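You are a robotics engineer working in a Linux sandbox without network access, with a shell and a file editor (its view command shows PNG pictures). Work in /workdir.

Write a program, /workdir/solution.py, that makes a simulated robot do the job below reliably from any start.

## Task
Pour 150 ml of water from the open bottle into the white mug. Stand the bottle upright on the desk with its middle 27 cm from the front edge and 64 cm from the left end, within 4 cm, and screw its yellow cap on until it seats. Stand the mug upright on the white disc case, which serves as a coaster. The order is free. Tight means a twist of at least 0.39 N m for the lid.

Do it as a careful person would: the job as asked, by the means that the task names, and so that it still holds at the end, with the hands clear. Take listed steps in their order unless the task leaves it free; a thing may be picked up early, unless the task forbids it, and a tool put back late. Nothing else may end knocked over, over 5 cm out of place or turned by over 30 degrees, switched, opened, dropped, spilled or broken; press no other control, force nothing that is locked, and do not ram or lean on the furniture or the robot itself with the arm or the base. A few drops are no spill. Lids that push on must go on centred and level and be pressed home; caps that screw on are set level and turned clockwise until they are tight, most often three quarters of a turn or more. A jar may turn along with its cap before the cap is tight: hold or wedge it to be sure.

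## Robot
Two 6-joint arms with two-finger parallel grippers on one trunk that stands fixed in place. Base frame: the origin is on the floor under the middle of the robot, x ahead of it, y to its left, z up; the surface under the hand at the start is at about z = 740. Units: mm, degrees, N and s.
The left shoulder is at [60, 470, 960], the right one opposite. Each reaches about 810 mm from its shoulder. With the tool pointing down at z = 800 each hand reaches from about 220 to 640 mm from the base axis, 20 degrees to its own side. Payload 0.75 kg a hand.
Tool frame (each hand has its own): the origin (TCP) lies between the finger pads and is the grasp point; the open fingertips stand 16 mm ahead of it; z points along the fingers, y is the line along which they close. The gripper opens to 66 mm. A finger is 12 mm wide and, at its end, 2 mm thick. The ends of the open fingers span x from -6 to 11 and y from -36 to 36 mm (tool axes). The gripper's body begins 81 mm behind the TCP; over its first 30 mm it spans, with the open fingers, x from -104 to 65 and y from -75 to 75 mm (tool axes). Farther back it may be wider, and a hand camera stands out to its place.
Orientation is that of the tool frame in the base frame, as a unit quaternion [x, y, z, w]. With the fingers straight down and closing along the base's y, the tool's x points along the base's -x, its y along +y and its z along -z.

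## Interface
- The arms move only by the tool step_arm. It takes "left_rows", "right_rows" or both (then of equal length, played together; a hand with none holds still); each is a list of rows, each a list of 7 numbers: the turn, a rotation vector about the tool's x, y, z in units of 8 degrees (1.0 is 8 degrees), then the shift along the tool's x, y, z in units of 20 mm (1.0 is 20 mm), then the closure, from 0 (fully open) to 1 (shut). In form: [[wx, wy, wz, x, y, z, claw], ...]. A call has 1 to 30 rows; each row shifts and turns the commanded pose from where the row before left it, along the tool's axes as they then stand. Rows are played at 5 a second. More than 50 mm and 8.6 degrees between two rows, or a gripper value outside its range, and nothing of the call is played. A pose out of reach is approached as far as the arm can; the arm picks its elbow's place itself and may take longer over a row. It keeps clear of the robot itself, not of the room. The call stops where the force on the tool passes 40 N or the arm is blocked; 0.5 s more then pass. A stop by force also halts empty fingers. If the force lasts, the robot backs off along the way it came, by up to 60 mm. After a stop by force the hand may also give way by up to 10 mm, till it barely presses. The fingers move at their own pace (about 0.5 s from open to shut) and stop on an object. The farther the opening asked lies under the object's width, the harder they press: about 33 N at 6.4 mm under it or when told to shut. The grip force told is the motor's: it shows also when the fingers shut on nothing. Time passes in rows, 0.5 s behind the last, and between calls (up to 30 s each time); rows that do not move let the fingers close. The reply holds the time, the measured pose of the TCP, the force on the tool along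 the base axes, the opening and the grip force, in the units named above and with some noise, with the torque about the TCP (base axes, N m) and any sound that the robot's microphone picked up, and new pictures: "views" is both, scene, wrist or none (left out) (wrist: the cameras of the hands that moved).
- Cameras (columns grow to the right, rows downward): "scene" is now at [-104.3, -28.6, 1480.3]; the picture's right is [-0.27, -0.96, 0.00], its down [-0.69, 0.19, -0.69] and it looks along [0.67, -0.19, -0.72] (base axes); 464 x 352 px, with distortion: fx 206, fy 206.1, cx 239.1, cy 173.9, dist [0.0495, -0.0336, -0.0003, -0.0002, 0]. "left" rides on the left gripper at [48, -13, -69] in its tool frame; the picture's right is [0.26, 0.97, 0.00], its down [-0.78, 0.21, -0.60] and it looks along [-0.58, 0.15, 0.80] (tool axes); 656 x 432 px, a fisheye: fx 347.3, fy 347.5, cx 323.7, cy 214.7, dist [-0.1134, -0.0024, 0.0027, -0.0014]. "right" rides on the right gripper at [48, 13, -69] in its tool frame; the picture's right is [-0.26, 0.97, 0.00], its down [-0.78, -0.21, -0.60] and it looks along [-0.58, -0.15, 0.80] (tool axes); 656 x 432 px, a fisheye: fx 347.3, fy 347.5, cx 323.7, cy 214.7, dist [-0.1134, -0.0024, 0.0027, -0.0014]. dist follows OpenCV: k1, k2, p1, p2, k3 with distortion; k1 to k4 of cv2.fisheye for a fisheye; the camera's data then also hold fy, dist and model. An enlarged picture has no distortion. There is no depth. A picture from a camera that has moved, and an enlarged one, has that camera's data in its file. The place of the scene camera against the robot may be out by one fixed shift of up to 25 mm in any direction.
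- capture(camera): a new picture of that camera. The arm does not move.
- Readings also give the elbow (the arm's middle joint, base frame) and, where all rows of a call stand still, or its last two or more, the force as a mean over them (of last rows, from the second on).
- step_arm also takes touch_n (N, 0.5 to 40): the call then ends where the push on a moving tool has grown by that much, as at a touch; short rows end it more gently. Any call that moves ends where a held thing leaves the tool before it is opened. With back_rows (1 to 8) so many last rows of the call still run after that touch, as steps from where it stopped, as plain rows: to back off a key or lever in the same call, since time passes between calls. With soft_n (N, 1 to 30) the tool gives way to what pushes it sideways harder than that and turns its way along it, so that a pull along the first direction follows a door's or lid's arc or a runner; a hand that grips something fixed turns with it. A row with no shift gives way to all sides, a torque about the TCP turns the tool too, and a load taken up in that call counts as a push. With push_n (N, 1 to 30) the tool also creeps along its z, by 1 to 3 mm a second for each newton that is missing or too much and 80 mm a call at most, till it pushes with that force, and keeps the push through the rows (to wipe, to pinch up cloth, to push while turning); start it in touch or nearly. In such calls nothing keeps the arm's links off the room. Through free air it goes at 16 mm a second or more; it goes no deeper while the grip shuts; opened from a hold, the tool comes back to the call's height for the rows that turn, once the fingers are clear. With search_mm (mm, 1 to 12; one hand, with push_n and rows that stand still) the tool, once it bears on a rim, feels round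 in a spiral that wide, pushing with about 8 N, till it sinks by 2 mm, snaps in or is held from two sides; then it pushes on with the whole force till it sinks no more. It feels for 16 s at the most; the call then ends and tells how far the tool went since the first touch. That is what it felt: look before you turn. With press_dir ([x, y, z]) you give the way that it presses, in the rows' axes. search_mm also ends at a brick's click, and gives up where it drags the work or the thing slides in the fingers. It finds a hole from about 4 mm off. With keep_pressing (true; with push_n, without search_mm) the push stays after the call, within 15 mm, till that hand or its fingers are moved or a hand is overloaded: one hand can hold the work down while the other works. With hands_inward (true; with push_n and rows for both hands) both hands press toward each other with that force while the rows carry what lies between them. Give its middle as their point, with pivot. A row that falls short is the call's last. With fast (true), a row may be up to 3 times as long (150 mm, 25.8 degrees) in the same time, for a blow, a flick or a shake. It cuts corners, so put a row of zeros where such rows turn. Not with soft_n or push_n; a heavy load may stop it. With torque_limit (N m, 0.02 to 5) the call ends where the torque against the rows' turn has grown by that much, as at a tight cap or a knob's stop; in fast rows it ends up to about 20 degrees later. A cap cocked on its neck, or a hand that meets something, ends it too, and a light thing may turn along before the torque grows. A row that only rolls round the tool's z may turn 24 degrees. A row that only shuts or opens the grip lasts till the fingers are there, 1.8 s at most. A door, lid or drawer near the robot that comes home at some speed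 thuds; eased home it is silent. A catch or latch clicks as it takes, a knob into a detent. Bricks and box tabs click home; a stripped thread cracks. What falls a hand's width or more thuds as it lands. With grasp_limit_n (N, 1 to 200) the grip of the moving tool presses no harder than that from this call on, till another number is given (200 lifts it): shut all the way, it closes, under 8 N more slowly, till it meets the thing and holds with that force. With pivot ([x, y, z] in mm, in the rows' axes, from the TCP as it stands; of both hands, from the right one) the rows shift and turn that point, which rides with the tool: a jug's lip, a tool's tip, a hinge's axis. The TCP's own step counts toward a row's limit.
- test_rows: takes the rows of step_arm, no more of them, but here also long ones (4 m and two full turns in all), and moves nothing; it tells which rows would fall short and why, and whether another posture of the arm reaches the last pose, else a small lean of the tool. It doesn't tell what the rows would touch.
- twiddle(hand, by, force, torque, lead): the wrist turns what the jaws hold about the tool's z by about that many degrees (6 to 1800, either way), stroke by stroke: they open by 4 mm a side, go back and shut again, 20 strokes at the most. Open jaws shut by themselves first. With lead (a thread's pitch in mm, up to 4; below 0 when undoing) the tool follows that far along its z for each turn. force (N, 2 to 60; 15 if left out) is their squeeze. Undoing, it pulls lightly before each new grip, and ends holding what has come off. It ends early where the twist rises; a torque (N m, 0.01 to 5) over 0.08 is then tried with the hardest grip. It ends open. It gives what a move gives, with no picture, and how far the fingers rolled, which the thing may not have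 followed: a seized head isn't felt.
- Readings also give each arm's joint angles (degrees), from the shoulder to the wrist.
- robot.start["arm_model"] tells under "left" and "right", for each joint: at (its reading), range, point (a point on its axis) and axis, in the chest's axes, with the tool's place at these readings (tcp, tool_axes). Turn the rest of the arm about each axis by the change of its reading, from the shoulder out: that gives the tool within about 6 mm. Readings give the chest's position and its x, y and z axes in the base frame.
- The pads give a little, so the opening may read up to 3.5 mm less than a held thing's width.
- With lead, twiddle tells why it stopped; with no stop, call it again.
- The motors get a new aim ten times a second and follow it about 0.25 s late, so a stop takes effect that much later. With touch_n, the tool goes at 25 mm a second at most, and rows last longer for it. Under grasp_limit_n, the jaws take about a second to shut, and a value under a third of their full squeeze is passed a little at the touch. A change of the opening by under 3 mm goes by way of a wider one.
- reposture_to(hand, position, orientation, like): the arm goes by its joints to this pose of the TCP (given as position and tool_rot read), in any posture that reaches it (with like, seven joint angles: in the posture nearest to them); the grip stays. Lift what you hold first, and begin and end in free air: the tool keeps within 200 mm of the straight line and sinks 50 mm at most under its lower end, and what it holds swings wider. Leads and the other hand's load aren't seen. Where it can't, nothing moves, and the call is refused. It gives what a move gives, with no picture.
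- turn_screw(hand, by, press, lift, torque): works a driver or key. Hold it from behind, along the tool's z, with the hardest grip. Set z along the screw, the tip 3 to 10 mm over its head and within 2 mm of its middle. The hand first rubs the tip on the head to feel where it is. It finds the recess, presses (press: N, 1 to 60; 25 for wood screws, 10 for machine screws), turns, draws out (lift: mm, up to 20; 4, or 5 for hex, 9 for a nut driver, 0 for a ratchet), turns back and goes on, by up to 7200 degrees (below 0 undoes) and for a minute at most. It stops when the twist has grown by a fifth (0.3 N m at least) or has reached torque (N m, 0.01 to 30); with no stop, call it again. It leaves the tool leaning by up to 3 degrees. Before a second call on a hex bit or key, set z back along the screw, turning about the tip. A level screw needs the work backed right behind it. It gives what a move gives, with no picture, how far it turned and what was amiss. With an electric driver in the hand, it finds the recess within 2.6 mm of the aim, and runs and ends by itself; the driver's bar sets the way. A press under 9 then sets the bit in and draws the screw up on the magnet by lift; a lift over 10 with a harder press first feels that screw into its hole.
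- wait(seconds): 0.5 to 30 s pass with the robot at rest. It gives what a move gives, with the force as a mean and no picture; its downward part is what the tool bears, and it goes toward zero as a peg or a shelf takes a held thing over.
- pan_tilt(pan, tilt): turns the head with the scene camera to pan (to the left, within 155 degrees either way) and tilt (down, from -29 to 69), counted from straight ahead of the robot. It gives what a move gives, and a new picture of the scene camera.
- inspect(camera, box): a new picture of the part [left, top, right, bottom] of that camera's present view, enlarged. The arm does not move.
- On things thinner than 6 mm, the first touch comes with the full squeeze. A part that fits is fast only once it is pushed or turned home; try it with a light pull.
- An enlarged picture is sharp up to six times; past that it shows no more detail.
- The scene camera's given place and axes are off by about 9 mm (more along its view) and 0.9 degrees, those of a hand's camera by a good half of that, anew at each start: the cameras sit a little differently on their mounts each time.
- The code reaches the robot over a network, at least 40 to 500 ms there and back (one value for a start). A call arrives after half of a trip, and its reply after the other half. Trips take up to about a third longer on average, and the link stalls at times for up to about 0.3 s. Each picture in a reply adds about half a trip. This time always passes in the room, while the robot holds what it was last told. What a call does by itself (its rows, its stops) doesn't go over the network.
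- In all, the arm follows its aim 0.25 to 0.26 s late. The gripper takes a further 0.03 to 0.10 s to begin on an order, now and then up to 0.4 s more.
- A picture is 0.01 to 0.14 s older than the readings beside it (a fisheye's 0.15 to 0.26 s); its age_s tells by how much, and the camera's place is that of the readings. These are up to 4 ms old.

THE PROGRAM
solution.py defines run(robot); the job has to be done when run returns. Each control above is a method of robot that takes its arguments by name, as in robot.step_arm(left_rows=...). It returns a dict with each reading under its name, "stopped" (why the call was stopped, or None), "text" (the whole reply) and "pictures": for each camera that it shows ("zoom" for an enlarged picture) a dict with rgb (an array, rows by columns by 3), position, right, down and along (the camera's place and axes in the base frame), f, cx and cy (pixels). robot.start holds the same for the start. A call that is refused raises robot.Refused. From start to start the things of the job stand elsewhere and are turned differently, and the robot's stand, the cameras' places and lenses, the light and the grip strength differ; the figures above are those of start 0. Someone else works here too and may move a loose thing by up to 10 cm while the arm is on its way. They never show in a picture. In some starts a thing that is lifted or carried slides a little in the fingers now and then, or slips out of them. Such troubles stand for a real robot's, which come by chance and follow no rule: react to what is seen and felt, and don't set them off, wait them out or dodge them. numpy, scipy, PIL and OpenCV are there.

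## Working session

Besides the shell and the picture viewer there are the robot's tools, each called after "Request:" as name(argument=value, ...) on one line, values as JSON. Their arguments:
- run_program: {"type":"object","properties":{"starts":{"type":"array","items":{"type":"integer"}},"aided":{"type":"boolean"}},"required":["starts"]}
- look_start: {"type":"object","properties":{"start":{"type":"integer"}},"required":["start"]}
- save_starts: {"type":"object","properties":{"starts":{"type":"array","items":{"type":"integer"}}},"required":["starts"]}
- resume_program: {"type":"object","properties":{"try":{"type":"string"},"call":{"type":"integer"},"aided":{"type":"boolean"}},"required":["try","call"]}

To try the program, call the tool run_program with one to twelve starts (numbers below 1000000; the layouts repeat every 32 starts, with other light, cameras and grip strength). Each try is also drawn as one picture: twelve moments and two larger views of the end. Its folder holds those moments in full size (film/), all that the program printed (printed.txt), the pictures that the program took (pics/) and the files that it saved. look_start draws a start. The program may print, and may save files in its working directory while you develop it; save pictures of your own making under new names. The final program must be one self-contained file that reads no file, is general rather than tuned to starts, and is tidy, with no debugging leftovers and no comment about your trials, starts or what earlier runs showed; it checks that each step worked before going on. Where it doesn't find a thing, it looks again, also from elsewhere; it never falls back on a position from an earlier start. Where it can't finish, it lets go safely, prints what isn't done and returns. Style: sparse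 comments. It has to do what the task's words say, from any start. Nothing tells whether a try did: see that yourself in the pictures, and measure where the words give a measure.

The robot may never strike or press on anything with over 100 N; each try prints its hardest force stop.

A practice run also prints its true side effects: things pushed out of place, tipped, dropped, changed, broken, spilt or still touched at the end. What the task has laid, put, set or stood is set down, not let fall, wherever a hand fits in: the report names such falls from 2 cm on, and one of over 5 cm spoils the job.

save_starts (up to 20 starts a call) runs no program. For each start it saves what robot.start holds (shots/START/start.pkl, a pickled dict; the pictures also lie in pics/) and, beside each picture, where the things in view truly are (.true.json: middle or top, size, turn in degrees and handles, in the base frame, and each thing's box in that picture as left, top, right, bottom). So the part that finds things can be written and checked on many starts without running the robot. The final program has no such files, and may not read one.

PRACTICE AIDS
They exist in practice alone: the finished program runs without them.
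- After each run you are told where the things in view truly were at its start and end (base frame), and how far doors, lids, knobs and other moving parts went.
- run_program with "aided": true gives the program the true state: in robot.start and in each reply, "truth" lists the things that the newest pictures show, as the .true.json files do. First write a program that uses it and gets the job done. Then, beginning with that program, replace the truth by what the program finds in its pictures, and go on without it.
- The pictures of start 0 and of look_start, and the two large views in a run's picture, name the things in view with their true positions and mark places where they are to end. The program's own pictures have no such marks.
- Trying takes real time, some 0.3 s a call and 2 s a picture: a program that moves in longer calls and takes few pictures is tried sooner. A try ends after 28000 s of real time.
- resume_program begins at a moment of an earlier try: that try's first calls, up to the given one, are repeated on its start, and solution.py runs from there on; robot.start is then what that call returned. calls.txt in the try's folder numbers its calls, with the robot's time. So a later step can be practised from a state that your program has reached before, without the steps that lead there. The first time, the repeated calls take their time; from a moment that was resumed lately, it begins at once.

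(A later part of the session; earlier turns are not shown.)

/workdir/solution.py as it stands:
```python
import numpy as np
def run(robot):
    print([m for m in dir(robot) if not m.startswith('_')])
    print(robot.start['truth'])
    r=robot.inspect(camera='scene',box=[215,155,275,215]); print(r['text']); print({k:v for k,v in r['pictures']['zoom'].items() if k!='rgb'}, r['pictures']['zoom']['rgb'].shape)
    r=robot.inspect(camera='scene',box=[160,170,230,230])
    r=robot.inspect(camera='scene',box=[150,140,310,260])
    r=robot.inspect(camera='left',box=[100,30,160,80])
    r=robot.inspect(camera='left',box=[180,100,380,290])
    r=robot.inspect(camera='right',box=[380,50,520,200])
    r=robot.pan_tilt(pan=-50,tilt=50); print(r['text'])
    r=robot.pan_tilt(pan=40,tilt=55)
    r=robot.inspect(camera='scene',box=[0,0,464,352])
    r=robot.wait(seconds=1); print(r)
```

```bash
cd /workdir; ls -R runs/003_start0; cut -c1-1500 runs/003_start0/printed.txt | head -60; cat runs/003_start0/calls.txt; cat runs/003_start0/pics/001*.json
```

```text
runs/003_start0:
calls.txt
film
film.png
pics
printed.txt
solution.py

runs/003_start0/film:
00_0s.png
01_0s.png
02_2s.png
03_2s.png
04_2s.png
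05_2s.png
06_5s.png
07_5s.png
08_5s.png
09_5s.png
10_6s.png
11_6s.png

runs/003_start0/pics:
000_left.json
000_left.png
000_right.json
000_right.png
000_scene.json
000_scene.png
001_zoom.json
001_zoom.png
002_zoom.json
002_zoom.png
003_zoom.json
003_zoom.png
004_zoom.json
004_zoom.png
005_zoom.json
005_zoom.png
006_zoom.json
006_zoom.png
007_scene.json
007_scene.png
008_scene.json
008_scene.png
009_zoom.json
009_zoom.png
['Refused', 'start']
[{'name': 'water bottle', 'centre': [433.0, -159.0, 846.0], 'size': [64.0, 64.0, 213.0], 'yaw': 131.0, 'tilt': 0, 'foot_top_z': [740.0, 953.0]}, {'name': 'mug', 'centre': [398.0, 68.0, 787.0], 'size': [116.0, 78.0, 95.0], 'yaw': 169.0, 'tilt': 0, 'foot_top_z': [740.0, 835.0], 'handles': [[346.0, 79.0, 795.0]]}, {'name': 'left desk end', 'top': [465.0, -105.0, 740.0], 'size': [500.0, 166.0], 'yaw': -90.0}, {'name': 'sealed white disc case', 'centre': [540.0, 0.0, 745.0], 'size': [142.0, 125.0, 10.0], 'yaw': -90.0, 'tilt': 0, 'foot_top_z': [740.0, 750.0]}, {'name': 'lid', 'centre': [310.0, -200.0, 746.0], 'size': [32.0, 32.0, 13.0], 'yaw': -90.0, 'tilt': 0, 'foot_top_z': [740.0, 753.0]}, {'name': 'keyboard', 'centre': [465.0, -450.0, 753.0], 'size': [440.0, 135.0, 26.0], 'yaw': -88.0, 'tilt': 0, 'foot_top_z': [740.0, 766.0]}, {'name': 'sponge', 'centre': [588.0, -210.0, 756.0], 'corners': [[621.0, -253.0, 743.0], [615.0, -163.0, 743.0], [555.0, -167.0, 743.0], [561.0, -257.0, 757.0]], 'top_z': 772.0}]
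5.91 times; it has an f, cx and cy of its own
{'position': array([-104.3,  -28.6, 1480.3]), 'right': array([-0.2681, -0.9634,  0.    ]), 'down': array([-0.694 ,  0.1931, -0.6936]), 'along': array([ 0.6682, -0.1859, -0.7204]), 'f': 1217.9, 'cx': 197.2, 'cy': 111.7, 'age_s': 0.083} (354, 464, 3)
time_s: 2.3
left_position: [286.9, 42.0, 1057.9]
left_tool_rot: [0.0, 1.0, 0.006, -0.003]
left_ft_force: [-0.1, -0.8, -0.1]
left_ft_torque: [-0.02, 0.06, -0.02]
left_width: 65.8
left_finger_force: 0.1
left_joint angles: [62.0, 28.0, 0.0, 50.3, 0.1, 102.5, 62.0]
left_elbow: [149.9, 299.2, 1197.6]
right_position: [324.2, -263.9, 1102.8]
right_tool_rot: [-0.001, 1.0, -0.002, -0.004]
right_ft_force: [0.6, 2.0, 1.8]
right_ft_torque: [-0.26, 0.16, -0.06]
right_width: 66.1
right_finger_force: 0.1
right_joint angles: [37.8, -3.8, 0.0, 86.3, 0.2, 98.1, 37.8]
right_elbow: [91.0, -445.8, 1264.0]
chest position: [-0.2, -0.0, 960.0]
chest axes: [[1.0, 0.0, 0.0], [0.0, 1.0, 0.0], [0.0, 0.0, 1.0]]
head pan, tilt: [-50.0, 50.0]
{'stopped': None, 'text': 'time_s: 6.3\nleft_position: [286.8, 41.9, 1057.9]\nleft_tool_rot: [0.001, 1.0, 0.006, -0.003]\nleft_ft_force: [1.2, -0.1, 0.1]\nleft_mean force: [0.46, -0.32, -0.34]\nleft_ft_torque: [-0.02, 0.04, -0.02]\nleft_width: 65.8\nleft_finger_force: 0.1\nleft_joint angles: [62.1, 28.0, 0.0, 50.3, 0.1, 102.5, 62.0]\nleft_elbow: [149.9, 299.2, 1197.6]\nright_position: [324.2, -264.0, 1102.8]\nright_tool_rot: [-0.001, 1.0, -0.002, -0.004]\nright_ft_force: [1.1, -0.3, -1.8]\nright_mean force: [0.76, -0.64, -0.88]\nright_ft_torque: [0.18, -0.06, 0.08]\nright_width: 66.1\nright_finger_force: 0.0\nright_joint angles: [37.9, -3.8, 0.0, 86.3, 0.1, 98.1, 37.8]\nright_elbow: [91.0, -445.8, 1264.0]\nchest position: [-0.2, -0.0, 960.0]\nchest axes: [[1.0, 0.0, 0.0], [0.0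, 1.0, 0.0], [0.0, 0.0, 1.0]]\nhead pan, tilt: [39.9, 55.0]', 'time_s': 6.3, 'left_position': [286.8, 41.9, 1057.9], 'left_tool_rot': [0.001, 1.0, 0.006, -0.003], 'left_ft_force': [1.2, -0.1, 0.1], 'left_mean force': [0.46, -0.32, -0.34], 'left_ft_torque': [-0.02, 0.04, -0.02], 'left_width': 65.8, 'left_finger_force': 0.1, 'left_joint angles': [62.1, 28.0, 0.0, 50.3, 0.1, 102.5, 62.0], 'left_elbow': [149.9, 299.2, 1197.6], 'right_position': [324.2, -264.0, 1102.8], 'right_tool_rot': [-0.001, 1.0, -0.002, -0.004], 'right_ft_force': [1.1, -0.3, -1.8], 'right_mean force': [0.76, -0.64, -0.88], 'right_ft_torque': [0.18, -0.06, 0.08], 'right_width': 66.1, 'right_finger_force': 0.0, 'right_joint angles': [37.9
1 0.1 s inspect
2 0.2 s inspect
3 0.4 s inspect
4 0.5 s inspect
5 0.7 s inspect
6 0.8 s inspect
7 2.3 s pan_tilt
8 4.5 s pan_tilt
9 4.7 s inspect
10 6.3 s wait
{"position": [-104.3, -28.6, 1480.3], "right": [-0.2681, -0.9634, 0.0], "down": [-0.694, 0.1931, -0.6936], "along": [0.6682, -0.1859, -0.7204], "f": 1217.9, "cx": 197.2, "cy": 111.7, "age_s": 0.083}
```

View /workdir/runs/003_start0/film.png

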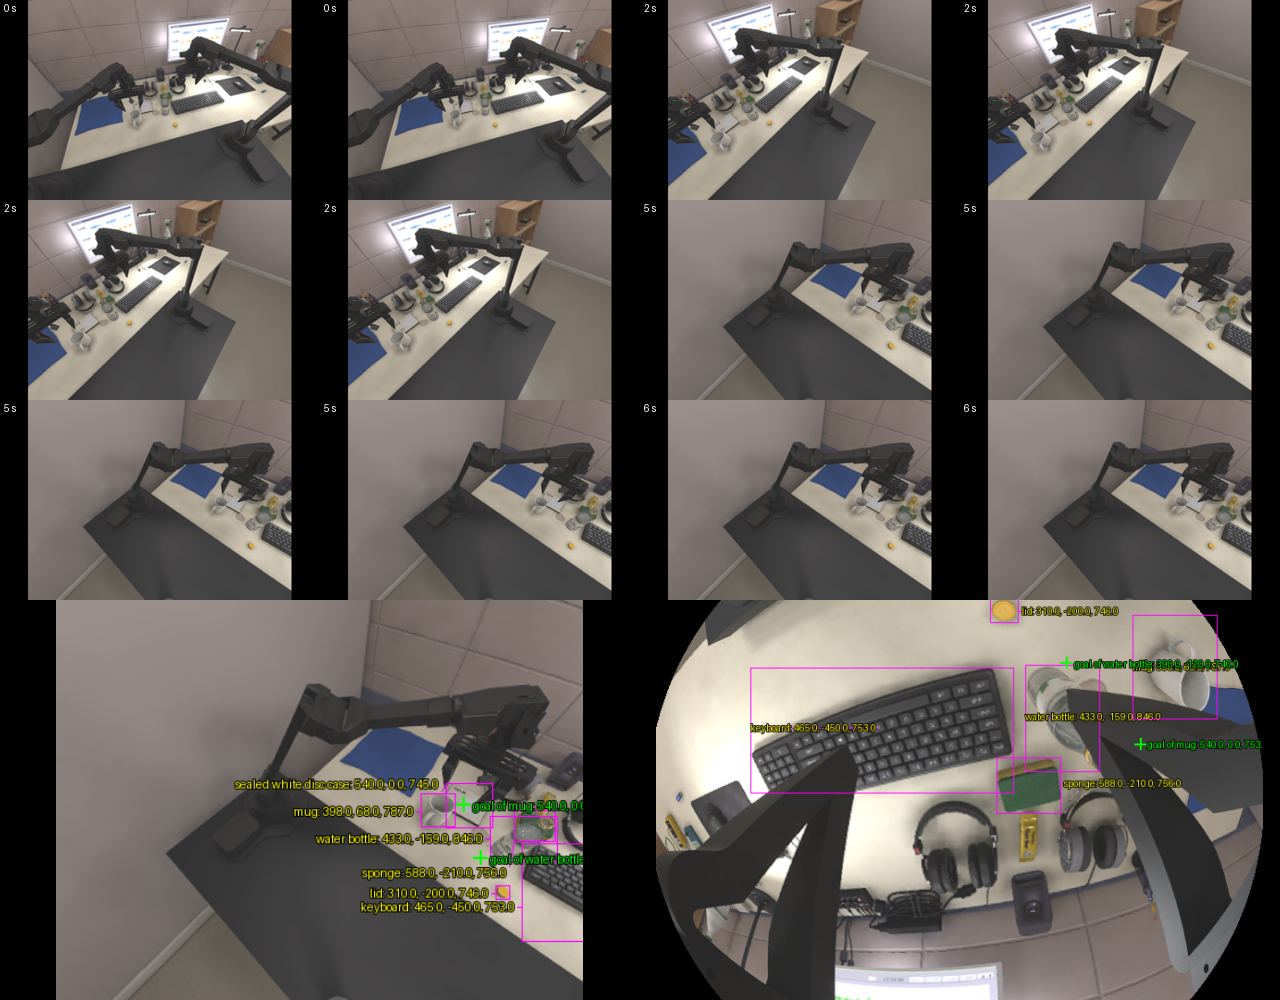

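```bash
cd /workdir; cat > mont.py <<'E'
import sys
from PIL import Image, ImageDraw
def mont(files,out,cols=3,scale=1.0):
    ims=[Image.open(f).convert('RGB') for f in files]
    ims=[i.resize((int(i.width*scale),int(i.height*scale)),Image.LANCZOS) for i in ims]
    w=max(i.width for i in ims);h=max(i.height for i in ims)
    rows=(len(ims)+cols-1)//cols
    M=Image.new('RGB',(w*cols,h*rows))
    d=ImageDraw.Draw(M)
    for k,i in enumerate(ims):
        M.paste(i,(w*(k%cols),h*(k//cols)))
        d.text((w*(k%cols)+3,h*(k//cols)+3),'/'.join(files[k].split('/')[-3:]).replace('/pics',''),fill=(255,255,0))
    M.save(out)
if __name__=='__main__':
    mont(sys.argv[4:],sys.argv[1],int(sys.argv[2]),float(sys.argv[3]))
E
python3 mont.py pics/m.png 3 1 runs/003_start0/pics/00[1-7]*.png
```

```text
(no output)
```

View /workdir/pics/m.png

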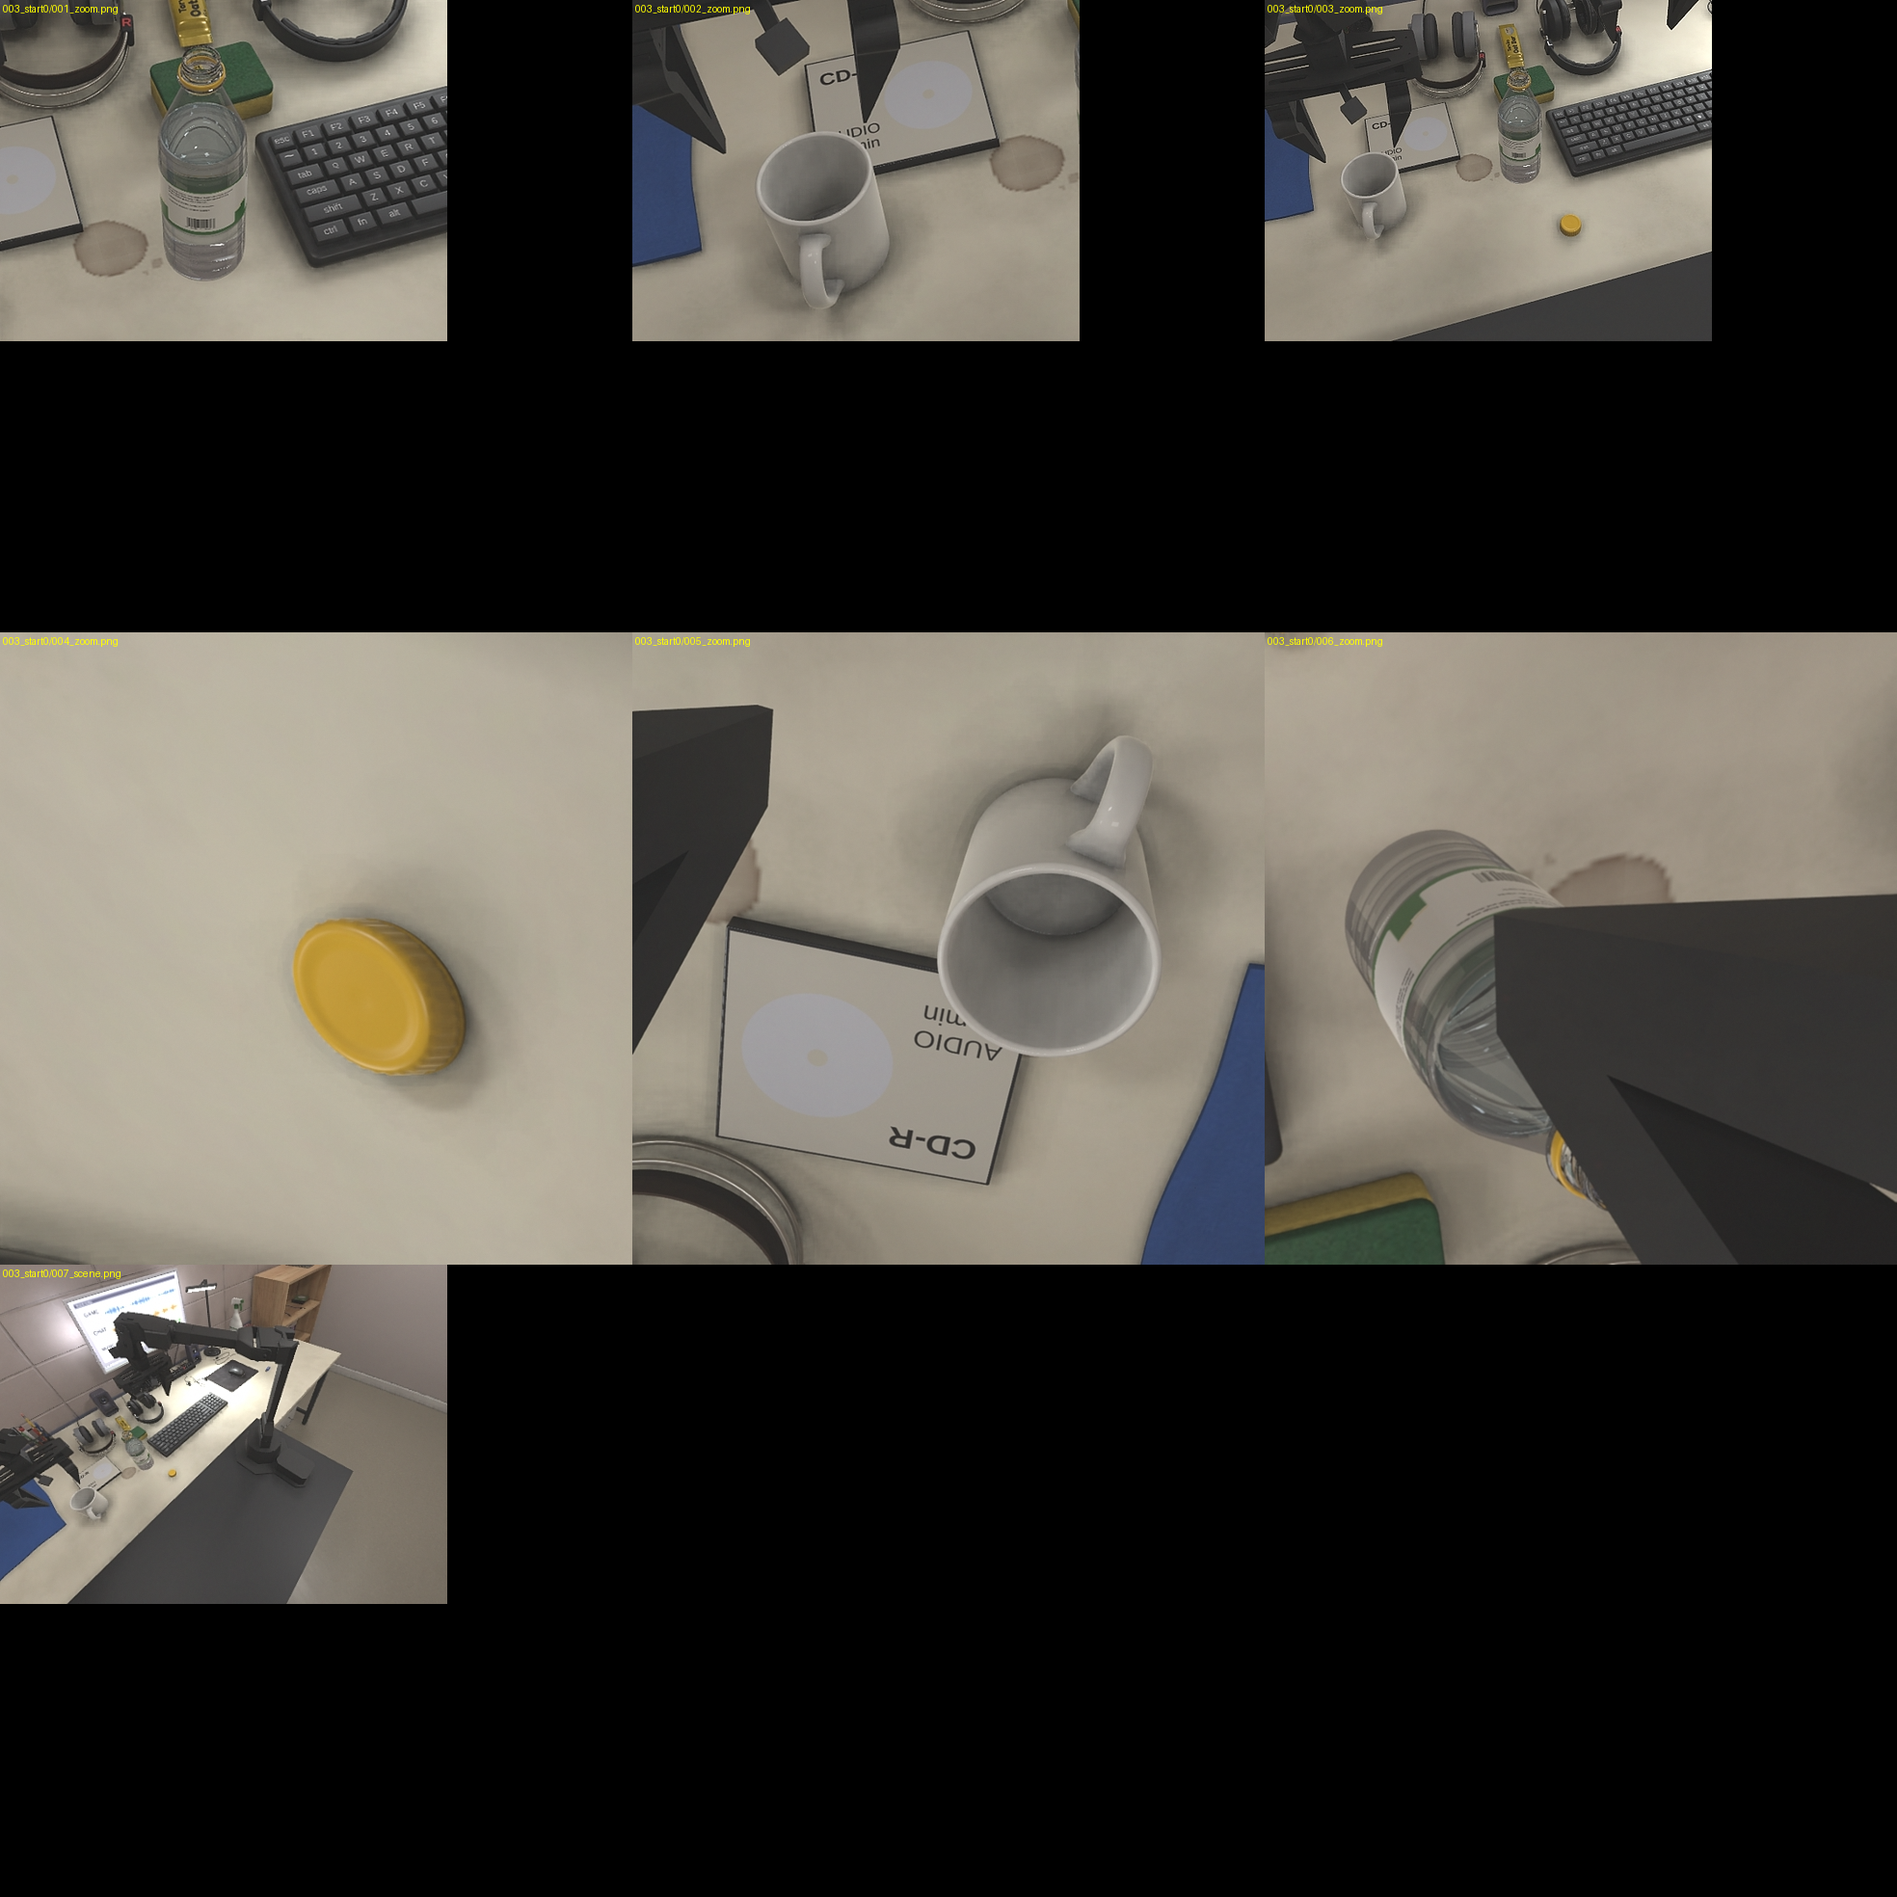

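```bash
cd /workdir
cat > lib0.py <<'E'
import numpy as np
import cv2
from scipy.spatial.transform import Rotation as Rot

UP = np.array([0.0, 0.0, 1.0])


def unit(v):
    v = np.asarray(v, float)
    return v / np.linalg.norm(v, axis=-1, keepdims=True)


def turn(axis, deg):
    return Rot.from_rotvec(unit(axis) * np.radians(deg)).as_matrix()


def rotvec(R):
    return Rot.from_matrix(R).as_rotvec(degrees=True)


def attitude(heading, lean, roll=0.0):
    down = np.diag([-1.0, 1.0, -1.0])
    return turn(UP, heading) @ turn([0, 1, 0], -lean) @ down @ turn(UP, roll)


class View:
    def __init__(self, pic):
        self.rgb = pic.get("rgb")
        self.p = np.array(pic["position"], float)
        self.R = Rot.from_matrix(np.array([pic["right"], pic["down"], pic["along"]], float).T).as_matrix()
        self.K = np.array([[pic["f"], 0, pic["cx"]], [0, pic.get("fy", pic["f"]), pic["cy"]], [0, 0, 1.0]])
        self.model = pic.get("model")
        self.dist = np.array(pic.get("dist", np.zeros(5)), float)

    def pixel(self, P):
        P = np.asarray(P, float)
        c = (P.reshape(-1, 3) - self.p) @ self.R
        d = self.dist
        if self.model == "fisheye":
            r = np.maximum(np.hypot(c[:, 0], c[:, 1]), 1e-9)
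            t = np.arctan2(r, c[:, 2])
            t2 = np.minimum(t * t, 2.2)
            xy = c[:, :2] * (t * (1 + t2 * (d[0] + t2 * (d[1] + t2 * (d[2] + t2 * d[3])))) / r)[:, None]
        else:
            xy = c[:, :2] / np.maximum(c[:, 2:], 1e-6)
            r2 = np.minimum((xy ** 2).sum(1, keepdims=True), 2.5)
            xy = xy * (1 + r2 * (d[0] + r2 * d[1]))
        return (xy * np.diag(self.K)[:2] + self.K[:2, 2]).reshape(P.shape[:-1] + (2,))

    def ray(self, uv):
        uv = np.asarray(uv, float)
        pts = uv.reshape(-1, 1, 2)
        if self.model == "fisheye":
            xy = cv2.fisheye.undistortPoints(pts, self.K, self.dist[:4])
        else:
            xy = cv2.undistortPoints(pts, self.K, self.dist)
        return unit(np.c_[xy[:, 0], np.ones(len(xy))] @ self.R.T).reshape(uv.shape[:-1] + (3,))

    def on_level(self, uv, z):
        d = self.ray(uv)
        return self.p + d * ((z - self.p[2]) / d[..., 2:])


class Chain:
    def __init__(self, model, chest):
        self.q0 = np.array(model["at"], float)
        self.range = np.array(model["range"], float)
        self.joints = [i for i in range(7) if self.range[i, 1] > self.range[i, 0]]
        self.point = np.array(model["point"], float) + chest
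        self.axis = np.array(model["axis"], float)
        self.tcp = np.array(model["tcp"], float) + chest
        self.tool = np.array(model["tool_axes"], float).T
        self.shoulder = self.point[1]

    def forward(self, q):
        R, t = np.eye(3), np.zeros(3)
        points, axes = [], []
        for i in self.joints:
            points.append(R @ self.point[i] + t)
            axes.append(R @ self.axis[i])
            Ri = cv2.Rodrigues(unit(self.axis[i]) * np.radians(q[i] - self.q0[i]))[0]
            t = t + R @ (self.point[i] - Ri @ self.point[i])
            R = R @ Ri
        return R @ self.tcp + t, R @ self.tool, np.array(points), np.array(axes)

    def solve(self, p, R, q):
        q = np.array(q, float)
        for _ in range(60):
            pq, Rq, points, axes = self.forward(q)
            e = np.r_[(p - pq) / 200, np.radians(rotvec(R @ Rq.T))]
            if np.linalg.norm(e) < 1e-3:
                return q
            J = np.r_[np.cross(axes, pq - points).T / 200, axes.T]
            dq = np.degrees(J.T @ np.linalg.solve(J @ J.T + 1e-3 * np.eye(6), e))
            q[self.joints] += dq * min(1, 20 / np.abs(dq).max())
            q = np.clip(q, self.range[:, 0], self.range[:, 1])
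        return None
E
cat > t1.py <<'E'
from lib0 import *
import pickle
d=pickle.load(open('shots/0/start.pkl','rb'))
np.set_printoptions(precision=1,suppress=True)
C={s:Chain(d['arm_model'][s],np.array(d['chest position'])) for s in ['left','right']}
for s in C:
    c=C[s]; P=c.point; print(s,np.linalg.norm(P[3]-P[1]),np.linalg.norm(P[5]-P[3]),np.linalg.norm(c.tcp-P[5]))
    print(np.round(Rot.from_quat(d[s+'_tool_rot']).as_matrix(),3),'\n',np.round(c.tool,3))
def test(s,p,lean,roll=0,dh=0):
    c=C[s];p=np.array(p,float);v=p-c.shoulder;h=np.degrees(np.arctan2(v[1],v[0]))
    q0=np.array([abs(h),20,0,70,0,60 if lean<30 else -30,0])
    q=c.solve(p,attitude(h+dh,lean,roll),q0)
    print(s,p,lean,roll,dh,q)
for p in [(403,-224,845),(433,-159,845),(389,19,845),(548,-182,845),(390,-170,845)]:
    for lean in (90,80,70): test('right',p,lean)
for p in [(390,-120,845),(440,-170,845),(390,-70,845)]:
    for lean in (90,80): test('left',p,lean)
test('left',(390,-120,845),90,60)
test('right',(390,-120,845),90,60)
v=View(d['pictures']['scene'])
print(v.on_level([[58,300],[378,210],[464,258]],833), v.on_level([[58,300],[88,185]],740))
import json
j=json.load(open('runs/003_start0/pics/007_scene.json'));v=View(j)
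print(v.on_level([[353,92],[290,160]],740),v.on_level([[366,213],[298,352]],833))
E
python3 t1.py
```

```text
left 305.7900259982329 300.0631600180202 199.71887742524495
[[-1.  0. -0.]
 [-0.  1.  0.]
 [ 0.  0. -1.]] 
 [[-1.  0. -0.]
 [ 0.  1.  0.]
 [ 0.  0. -1.]]
right 305.8492112136305 299.969631796287 199.70891317114499
[[-1. -0. -0.]
 [-0.  1. -0.]
 [ 0. -0. -1.]] 
 [[-1. -0. -0.]
 [-0.  1. -0.]
 [ 0. -0. -1.]]
right [ 403. -224.  845.] 90 0 0 [ 35.6  41.7   0.  142.4  -0.  -94.1  -0. ]
right [ 403. -224.  845.] 80 0 0 [ 35.6  32.9   0.  144.7  -0.  -77.6  -0. ]
right [ 403. -224.  845.] 70 0 0 [ 35.6  24.6   0.  144.7  -0.  -59.2  -0. ]
right [ 433. -159.  845.] 90 0 0 [ 39.8  42.2   0.  130.   -0.  -82.2  -0. ]
right [ 433. -159.  845.] 80 0 0 [ 39.8  35.    0.  131.9  -0.  -66.8  -0. ]
right [ 433. -159.  845.] 70 0 0 [ 39.8  28.5   0.  131.5  -0.  -49.9  -0. ]
right [389.  19. 845.] 90 0 0 [ 56.1  47.9   0.  107.   -0.  -64.9  -0. ]
right [389.  19. 845.] 80 0 0 [ 56.1  42.4   0.  108.4  -0.  -50.7  -0. ]
right [389.  19. 845.] 70 0 0 [ 56.1  37.9   0.  107.4  -0.  -35.3  -0. ]
right [ 548. -182.  845.] 90 0 0 [ 30.5  46.2   0.  112.4  -0.  -68.6  -0. ]
right [ 548. -182.  845.] 80 0 0 [ 30.5  40.4   0.  113.8  -0.  -54.2  -0. ]
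right [ 548. -182.  845.] 70 0 0 [ 30.5  35.6   0.  113.   -0.  -38.6  -0. ]
right [ 390. -170.  845.] 90 0 0 [ 42.3  41.6   0.  137.9  -0.  -89.4  -0. ]
right [ 390. -170.  845.] 80 0 0 [ 42.3  33.4   0.  140.   -0.  -73.3  -0. ]
right [ 390. -170.  845.] 70 0 0 [ 42.3  25.8   0.  139.9  -0.  -55.7  -0. ]
left [ 390. -120.  845.] 90 0 0 [ 60.8  56.7   0.   83.3   0.  -49.9  -0.1]
left [ 390. -120.  845.] 80 0 0 [ 60.8  52.    0.   84.5   0.  -36.5  -0.1]
left [ 440. -170.  845.] 90 0 0 [ 59.3  67.7   0.   57.7   0.  -35.4  -0.1]
left [ 440. -170.  845.] 80 0 0 [ 59.3  63.4   0.   59.2   0.  -22.5  -0.1]
left [390. -70. 845.] 90 0 0 [ 58.6  51.8   0.   95.8   0.  -57.6  -0.1]
left [390. -70. 845.] 80 0 0 [ 58.6  46.8   0.   97.1   0.  -43.8  -0.1]
left [ 390. -120.  845.] 90 60 0 [ 60.8  56.7   0.   83.3   0.1 -50.  -60.1]
right [ 390. -120.  845.] 90 60 0 [ 46.6  42.    0.  131.   -0.1 -83.   60. ]
[[ 169.2  406.8  833. ]
 [ 181.1 -639.1  833. ]
 [ -43.  -774.   833. ]] [[208.5 469.3 740. ]
 [701.9 478.9 740. ]]
[[  126.8 -1605.3   740. ]
 [  119.3  -777.8   740. ]] [[-246.2 -636.   833. ]
 [-249.5 -162.8  833. ]]
```

```bash
cd /workdir; cat > lib1.py <<'E'


np.set_printoptions(precision=1, suppress=True)
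class Arm:
    def __init__(self, robot, side):
        self.robot, self.side = robot, side
        self.chain = Chain(robot.start["arm_model"][side], np.array(robot.start["chest position"]))
        self.take(robot.start)
        self.cp, self.cR = self.p.copy(), self.R.copy()
        self.claw = 0.0

    def take(self, r):
        s = self.side
        self.r = r
        self.p = np.array(r[s + "_position"], float)
        self.R = Rot.from_quat(r[s + "_tool_rot"]).as_matrix()
        self.q = np.array(r[s + "_joint angles"], float)
        self.width = r[s + "_width"]
        self.force = np.array(r[s + "_ft_force"])
        return r

    def heading(self, p):
        v = np.asarray(p)[:2] - self.chain.shoulder[:2]
        return np.degrees(np.arctan2(v[1], v[0]))

    def rows(self, p, R, speed=30, spin=7):
        p = np.asarray(p, float)
        w = rotvec(self.cR.T @ R)
        n = int(max(1, np.ceil(np.linalg.norm(p - self.cp) / speed), np.ceil(np.linalg.norm(w) / spin)))
        rows = []
        for i in range(n):
            Ri = self.cR @ Rot.from_rotvec(w * i / n, degrees=True).as_matrix()
            rows.append([*(w / n / 8), *(Ri.T @ (p - self.cp) / n / 20), self.claw])
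        return [[float(x) for x in r] for r in rows]

    def go(self, p, R, speed=30, spin=7, hold=0, **kw):
        rows = self.rows(p, R, speed, spin) + [[0] * 6 + [self.claw]] * hold
        for i in range(0, len(rows), 30):
            self.take(self.robot.step_arm(**{self.side + "_rows": rows[i:i + 30]}, **kw))
        self.cp, self.cR = np.array(p, float), R
        self.show()
        return self.r

    def show(self, tag=''):
        print(tag, self.side, 't', self.r['time_s'], 'cmd', self.cp, 'err', self.p - self.cp, 'rot err', rotvec(self.R @ self.cR.T), 'F', self.force, 'q', self.q, 'w', self.width, self.r['stopped'])
E
cat > e.py <<'E'
def run(robot):
    A=Arm(robot,'right'); L=Arm(robot,'left')
    B=np.array([433,-159,845.])
    r=A.go(A.cp,A.cR); print(r['text'],r['pictures'].keys())
    for i in range(3): A.go(A.cp,A.cR)
    p0=A.cp.copy()
    for d in ([50,0,0],[0,0,0],[50,0,0],[0,0,0],[0,0,-50],[0,0,0],[0,0,-50],[0,0,0],[0,1,0],[0,2,0],[0,3,0],[0,4,0],[0,5,0],[0,4,0],[0,3,0],[0,2,0],[0,1,0],[0,0,0]):
        A.go(p0+d,A.cR)
    A.go(A.cp,A.cR,hold=10)
    h=A.heading(B); u=np.array([np.cos(np.radians(h)),np.sin(np.radians(h)),0])
    A.go(B-90*u+[0,0,200],attitude(h,0))
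    A.go(B-90*u+[0,0,170],attitude(h,75))
    r=A.go(B-100*u+[0,0,10],attitude(h,75),views='both')
    robot.inspect(camera='right',box=[150,0,500,350])
    L.go([380,150,1050],attitude(-45,0))
    h=L.heading(B); u=np.array([np.cos(np.radians(h)),np.sin(np.radians(h)),0])
    L.go(B-200*u+[0,0,130],attitude(h,60),views='both')
    r=L.go(B-120*u+[0,0,110],attitude(h,60),views='both')
    robot.inspect(camera='left',box=[150,0,500,350])
    print(robot.test_rows(left_rows=[[0,0,0,0,0,20,0]]))
E
cat lib0.py lib1.py e.py > solution.py
```

```text
(no output)
```

Request:
run_program(starts=[0], aided=true)

```text
start 0: the program ran to its end; ended at 35 s after 32 calls; force stops 0; side effects: none; picture: runs/004_start0/film.png
truly, at the start (base frame, mm): water bottle middle [433.0, -159.0, 846.0], turned 131.0 degrees; mug middle [398.0, 68.0, 787.0], turned 169.0 degrees; left desk end top [465.0, -105.0, 740.0], turned -90.0 degrees; sealed white disc case middle [540.0, 0.0, 745.0], turned -90.0 degrees; lid middle [310.0, -200.0, 746.0], turned -90.0 degrees; keyboard middle [465.0, -450.0, 753.0], turned -88.0 degrees; sponge middle [588.0, -210.0, 756.0]
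truly, at the end (base frame, mm): water bottle middle [433.0, -159.0, 846.0], turned 131.0 degrees; mug middle [398.0, 68.0, 787.0], turned 169.0 degrees; left desk end top [465.0, -105.0, 740.0], turned -90.0 degrees; sealed white disc case middle [540.0, 0.0, 745.0], turned -90.0 degrees; lid middle [310.0, -200.0, 746.0], turned -90.0 degrees; sponge middle [588.0, -210.0, 756.0]; keyboard middle [465.0, -450.0, 753.0], turned -88.0 degrees; snack bar middle [715.0, -222.0, 750.0], turned -6.0 degrees; black headphones middle [684.0, -350.0, 783.0], turned -90.0 degrees; grey headphones middle [699.0, -91.0, 783.0], turned -102.0 degrees
-0.5] w 66.1 None
 right t 28.5 cmd [ 356.2 -223.   855. ] err [-0.7 -1.   4.9] rot err [-0.2 -0.   0.2] F [-6.2 -1.6 10.1] q [ 39.7  23.4   0.  153.2  -0.2 -71.4  -0.2] w 66.1 None
 left t 30.8 cmd [ 380.  150. 1050.] err [  0.3  -2.2 -10.2] rot err [0.7 1.1 0.3] F [ 14.2 -15.5   7.2] q [45.  20.2  0.  66.3  0.3 94.8  0.3] w 65.8 None
 left t 33.3 cmd [330.9  13.  975. ] err [1.8 0.7 9.1] rot err [-0.6 -0.1  0.2] F [ 1.6 -2.   7.3] q [ 59.1   9.2   0.  114.   -0.8  -3.7   1.1] w 65.8 None
 left t 34.6 cmd [371.8 -55.8 955. ] err [-0.1  3.9  4.7] rot err [-0.  -0.   0.1] F [-6.  13.9 -0.2] q [59.1 23.8  0.  96.5 -6.2 -0.4  6.1] w 65.8 None
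{'stopped': None, 'text': 'left hand would fall short: row 1 (row 1: joint 2 at its end (1 is at the shoulder); short by 214.0 mm and 0.0 degrees; no clear posture reaches the last pose from here)', 'left hand would fall short': 'row 1 (row 1: joint 2 at its end (1 is at the shoulder); short by 214.0 mm and 0.0 degrees; no clear posture reaches the last pose from here)', 'truth': [{'name': 'water bottle', 'centre': [433.0, -159.0, 846.0], 'size': [64.0, 64.0, 213.0], 'yaw': 131.0, 'tilt': 0, 'foot_top_z': [740.0, 953.0]}, {'name': 'mug', 'centre': [398.0, 68.0, 787.0], 'size': [116.0, 78.0, 95.0], 'yaw': 169.0, 'tilt': 0, 'foot_top_z': [740.0, 835.0], 'handles': [[346.0, 79.0, 795.0]]}, {'name': 'left desk end', 'top': [465.0, -105.0, 740.0], 'size': [500.0, 166.0], 'yaw': -90.0}, {'name': 'sealed white disc case', 'centre': [540.0, 0.0, 745.0], 'size': [142.0, 125.0, 10.0], 'yaw': -90.0, 'tilt': 0, 'foot_top_z': [740.0, 750.0]}, {'name': 'lid', 'centre': [310.0, -200.0, 746.0], 'size': [32.0, 32.0, 13.0], 'yaw': -90.0, 'tilt': 0, 'foot_top_z': [740.0, 753.0]}, {'name': 'sponge', 'centre': [588.0, -210.0, 756.0], 'corners': [[621.0, -253.0, 743.0], [615.0, -163.0, 743.0], [555.0, -167.0, 743.0], [561.0, -257.0, 757.0]], 'top_z': 772.0}, {'name': 'keyboard', 'centre': [465.0, -450.0, 753.0], 'size': [440.0, 135.0, 26.0], 'yaw': -88.0, 'tilt': 0, 'foot_top_z': [740.0, 766.0]}, {'name': 'snack bar', 'centre': [715.0, -222.0, 750.0], 'size': [125.0, 34.0, 21.0], 'yaw': -6.0, 'tilt': 0, 'foot_top_z': [740.0, 761.0]}, {'name': 'black headphones', 'centre': [684.0, -350.0, 783.0], 'size': [148.0, 179.0, 96.0], 'yaw': -90.0, 'tilt': 0, 'foot_top_z': [735.0, 831.0]}, {'name': 'grey headphones', 'centre': [699.0, -91.0, 783.0], 'size': [148.0, 179.0, 96.0], 'yaw': -102.0, 'tilt':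 0, 'foot_top_z': [735.0, 831.0]}], 'pictures': {}}
```

```bash
cd /workdir; cut -c1-200 runs/004_start0/printed.txt | grep -v '^right_\|^left_'| head -40; ls runs/004_start0/pics/*.png; python3 mont.py pics/m.png 2 1 runs/004_start0/pics/00[1-9]_{right,zoom,left}.png
```

```text
 right t 0.8 cmd [ 324.3 -264.2 1102.9] err [-0.2  0.3  0. ] rot err [ 0.1  0.1 -0. ] F [0.4 0.9 1.6] q [37.9 -3.8  0.  86.3  0.2 98.1 37.8] w 66.1 None
time_s: 0.8
right joints allow a turn about the tool's z of: [130.0, -210.0]
chest position: [-0.2, -0.0, 960.0]
chest axes: [[1.0, 0.0, 0.0], [0.0, 1.0, 0.0], [0.0, 0.0, 1.0]]
head pan, tilt: [-15.5, 46.1] dict_keys([])
 right t 1.6 cmd [ 324.3 -264.2 1102.9] err [-0.2  0.3 -0.1] rot err [ 0.1  0.1 -0. ] F [0.7 1.6 1.9] q [37.8 -3.8  0.  86.3  0.2 98.1 37.8] w 66.1 None
 right t 2.3 cmd [ 324.3 -264.2 1102.9] err [-0.1  0.3 -0.1] rot err [ 0.1  0.1 -0. ] F [0.3 2.1 2.3] q [37.8 -3.8  0.  86.3  0.2 98.1 37.8] w 66.1 None
 right t 3.1 cmd [ 324.3 -264.2 1102.9] err [-0.1  0.3 -0.1] rot err [ 0.1  0.1 -0. ] F [0.7 0.4 1.7] q [37.8 -3.8  0.  86.3  0.2 98.1 37.8] w 66.1 None
 right t 4.1 cmd [ 374.3 -264.2 1102.9] err [-2.6  0.6  0.2] rot err [ 0.6 -0.2 -0. ] F [-13.   -7.6  -9.5] q [33.4  3.5  0.  77.5  0.2 99.1 33.3] w 66.1 None
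 right t 5.1 cmd [ 324.3 -264.2 1102.9] err [ 4.7  1.2 -5.6] rot err [-0.3  0.9 -0.1] F [14.   9.5  7.6] q [37.5 -2.4  0.  85.8  0.2 98.2 37.4] w 66.1 None
 right t 6.1 cmd [ 374.3 -264.2 1102.9] err [-1.6 -2.5  1.1] rot err [ 0.6 -0.2 -0. ] F [-13.7  -7.3 -10.4] q [32.9  3.3  0.  77.6  0.2 99.2 32.8] w 66.1 None
 right t 7.1 cmd [ 324.3 -264.2 1102.9] err [ 3.7 -0.1 -5.5] rot err [-0.3  0.9 -0.1] F [13.6  8.7  8.2] q [37.4 -2.8  0.  86.2  0.2 98.1 37.3] w 66.1 None
 right t 8.1 cmd [ 324.3 -264.2 1052.9] err [ 1.6 -0.7 -4. ] rot err [-0.5  1.  -0.1] F [13.4  9.4  4.7] q [37.5 -3.4  0.  96.1  0.2 88.8 37.4] w 66.1 None
 right t 9.1 cmd [ 324.3 -264.2 1102.9] err [ 0.5 -1.4 -9.6] rot err [-0.5  1.  -0.1] F [-0.2  0.8 -7.7] q [37.5 -3.4  0.  87.7  0.2 97.3 37.4] w 66.1 None
 right t 10.1 cmd [ 324.3 -264.2 1052.9] err [ 2.5 -0.4 -4.6] rot err [-0.1  0.8 -0.1] F [10.2  7.6  6. ] q [37.5 -3.5  0.  96.3  0.2 88.4 37.4] w 66.1 None
 right t 11.2 cmd [ 324.3 -264.2 1102.9] err [ 0.8 -1.  -7.6] rot err [-0.2  0.8 -0.1] F [-1.3 -2.1 -9. ] q [37.5 -3.5  0.  87.4  0.2 97.4 37.5] w 66.1 None
 right t 12.1 cmd [ 324.3 -263.2 1102.9] err [ 0.9 -1.6 -6. ] rot err [-0.1  0.7 -0.1] F [-2.9 -3.6 -8.2] q [37.6 -3.5  0.  87.1  0.2 97.5 37.6] w 66.1 None
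 right t 12.9 cmd [ 324.3 -262.2 1102.9] err [-0.3 -1.  -3.4] rot err [-0.1  0.6 -0. ] F [-4.6 -5.  -8.7] q [37.9 -3.5  0.  86.6  0.2 97.9 37.9] w 66.1 None
 right t 13.8 cmd [ 324.3 -261.2 1102.9] err [-0.6 -1.2 -2.3] rot err [-0.1  0.5 -0. ] F [-5.9 -5.  -9. ] q [38.1 -3.5  0.  86.4  0.2 98.1 38. ] w 66.1 None
 right t 14.6 cmd [ 324.3 -260.2 1102.9] err [-0.4 -1.9 -1.6] rot err [-0.   0.3 -0. ] F [ -6.8  -7.  -10. ] q [38.1 -3.5  0.  86.3  0.2 98.1 38. ] w 66.1 None
 right t 15.3 cmd [ 324.3 -259.2 1102.9] err [-1.  -1.9 -1. ] rot err [-0.   0.2 -0. ] F [-7.3 -7.2 -8.5] q [38.3 -3.5  0.  86.2  0.2 98.1 38.3] w 66.1 None
 right t 16.1 cmd [ 324.3 -260.2 1102.9] err [-1.  -0.8 -0.6] rot err [-0.   0.2 -0. ] F [-5.8 -5.3 -8.6] q [38.4 -3.5  0.  86.1  0.2 98.2 38.3] w 66.1 None
 right t 16.9 cmd [ 324.3 -261.2 1102.9] err [-1.   0.2 -0.5] rot err [-0.   0.2 -0. ] F [1.1 0.9 0.5] q [38.4 -3.5  0.  86.1  0.2 98.2 38.3] w 66.1 None
 right t 17.8 cmd [ 324.3 -262.2 1102.9] err [-0.7  0.7 -0.5] rot err [-0.   0.2 -0. ] F [0.3 1.5 0.4] q [38.3 -3.5  0.  86.1  0.2 98.2 38.2] w 66.1 None
 right t 18.6 cmd [ 324.3 -263.2 1102.9] err [-0.6  1.7 -0.5] rot err [-0.   0.2 -0. ] F [0.6 1.3 0.3] q [38.3 -3.5  0.  86.1  0.2 98.2 38.2] w 66.1 None
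 right t 19.4 cmd [ 324.3 -264.2 1102.9] err [-0.2  1.8 -0.6] rot err [-0.   0.2 -0. ] F [4.5 4.  4.4] q [38.1 -3.5  0.  86.1  0.2 98.2 38. ] w 66.1 None
 right t 22.2 cmd [ 324.3 -264.2 1102.9] err [-0.2  1.5 -0.8] rot err [-0.   0.3 -0.1] F [3.3 4.  3.1] q [38.  -3.5  0.  86.1  0.2 98.2 38. ] w 66.1 None
 right t 24.0 cmd [ 363.9 -216.6 1045. ] err [-0.9 -3.3  2.5] rot err [ 0.   0.3 -0.7] F [-11.1 -10.5  -6.4] q [39.4  6.6  0.  84.1  0.2 89.6  0.1] w 66.1 None
 right t 26.8 cmd [ 363.9 -216.6 1015. ] err [0.6 0.1 6.6] rot err [ 0.1 -0.2 -0. ] F [0.  0.3 7.7] q [ 39.9 -16.4   0.  146.2   0.5 -25.   -0.5] w 66.1 None
 right t 28.5 cmd [ 356.2 -223.   855. ] err [-0.7 -1.   4.9] rot err [-0.2 -0.   0.2] F [-6.2 -1.6 10.1] q [ 39.7  23.4   0.  153.2  -0.2 -71.4  -0.2] w 66.1 None
 left t 30.8 cmd [ 380.  150. 1050.] err [  0.3  -2.2 -10.2] rot err [0.7 1.1 0.3] F [ 14.2 -15.5   7.2] q [45.  20.2  0.  66.3  0.3 94.8  0.3] w 65.8 None
 left t 33.3 cmd [330.9  13.  975. ] err [1.8 0.7 9.1] rot err [-0.6 -0.1  0.2] F [ 1.6 -2.   7.3] q [ 59.1   9.2   0.  114.   -0.8  -3.7   1.1] w 65.8 None
 left t 34.6 cmd [371.8 -55.8 955. ] err [-0.1  3.9  4.7] rot err [-0.  -0.   0.1] F [-6.  13.9 -0.2] q [59.1 23.8  0.  96.5 -6.2 -0.4  6.1] w 65.8 None
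{'stopped': None, 'text': 'left hand would fall short: row 1 (row 1: joint 2 at its end (1 is at the shoulder); short by 214.0 mm and 0.0 degrees; no clear posture reaches the last pose from here)', '
runs/004_start0/pics/000_left.png
runs/004_start0/pics/000_right.png
runs/004_start0/pics/000_scene.png
runs/004_start0/pics/030_right.png
runs/004_start0/pics/030_scene.png
runs/004_start0/pics/031_zoom.png
runs/004_start0/pics/033_left.png
runs/004_start0/pics/033_scene.png
runs/004_start0/pics/034_left.png
runs/004_start0/pics/034_scene.png
runs/004_start0/pics/035_zoom.pngTraceback (most recent call last):
  File "/workdir/mont.py", line 15, in <module>
    mont(sys.argv[4:],sys.argv[1],int(sys.argv[2]),float(sys.argv[3]))
    ~~~~^^^^^^^^^^^^^^^^^^^^^^^^^^^^^^^^^^^^^^^^^^^^^^^^^^^^^^^^^^^^^^
  File "/workdir/mont.py", line 4, in mont
    ims=[Image.open(f).convert('RGB') for f in files]
         ~~~~~~~~~~^^^
    fp = builtins.open(filename, "rb")
FileNotFoundError: [Errno 2] No such file or directory: 'runs/004_start0/pics/00[1-9]_right.png'
```

```bash
cd /workdir; python3 mont.py pics/m.png 2 1 runs/004_start0/pics/{030_right,034_left,031_zoom,035_zoom,034_scene}.png
```

```text
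(no output)
```

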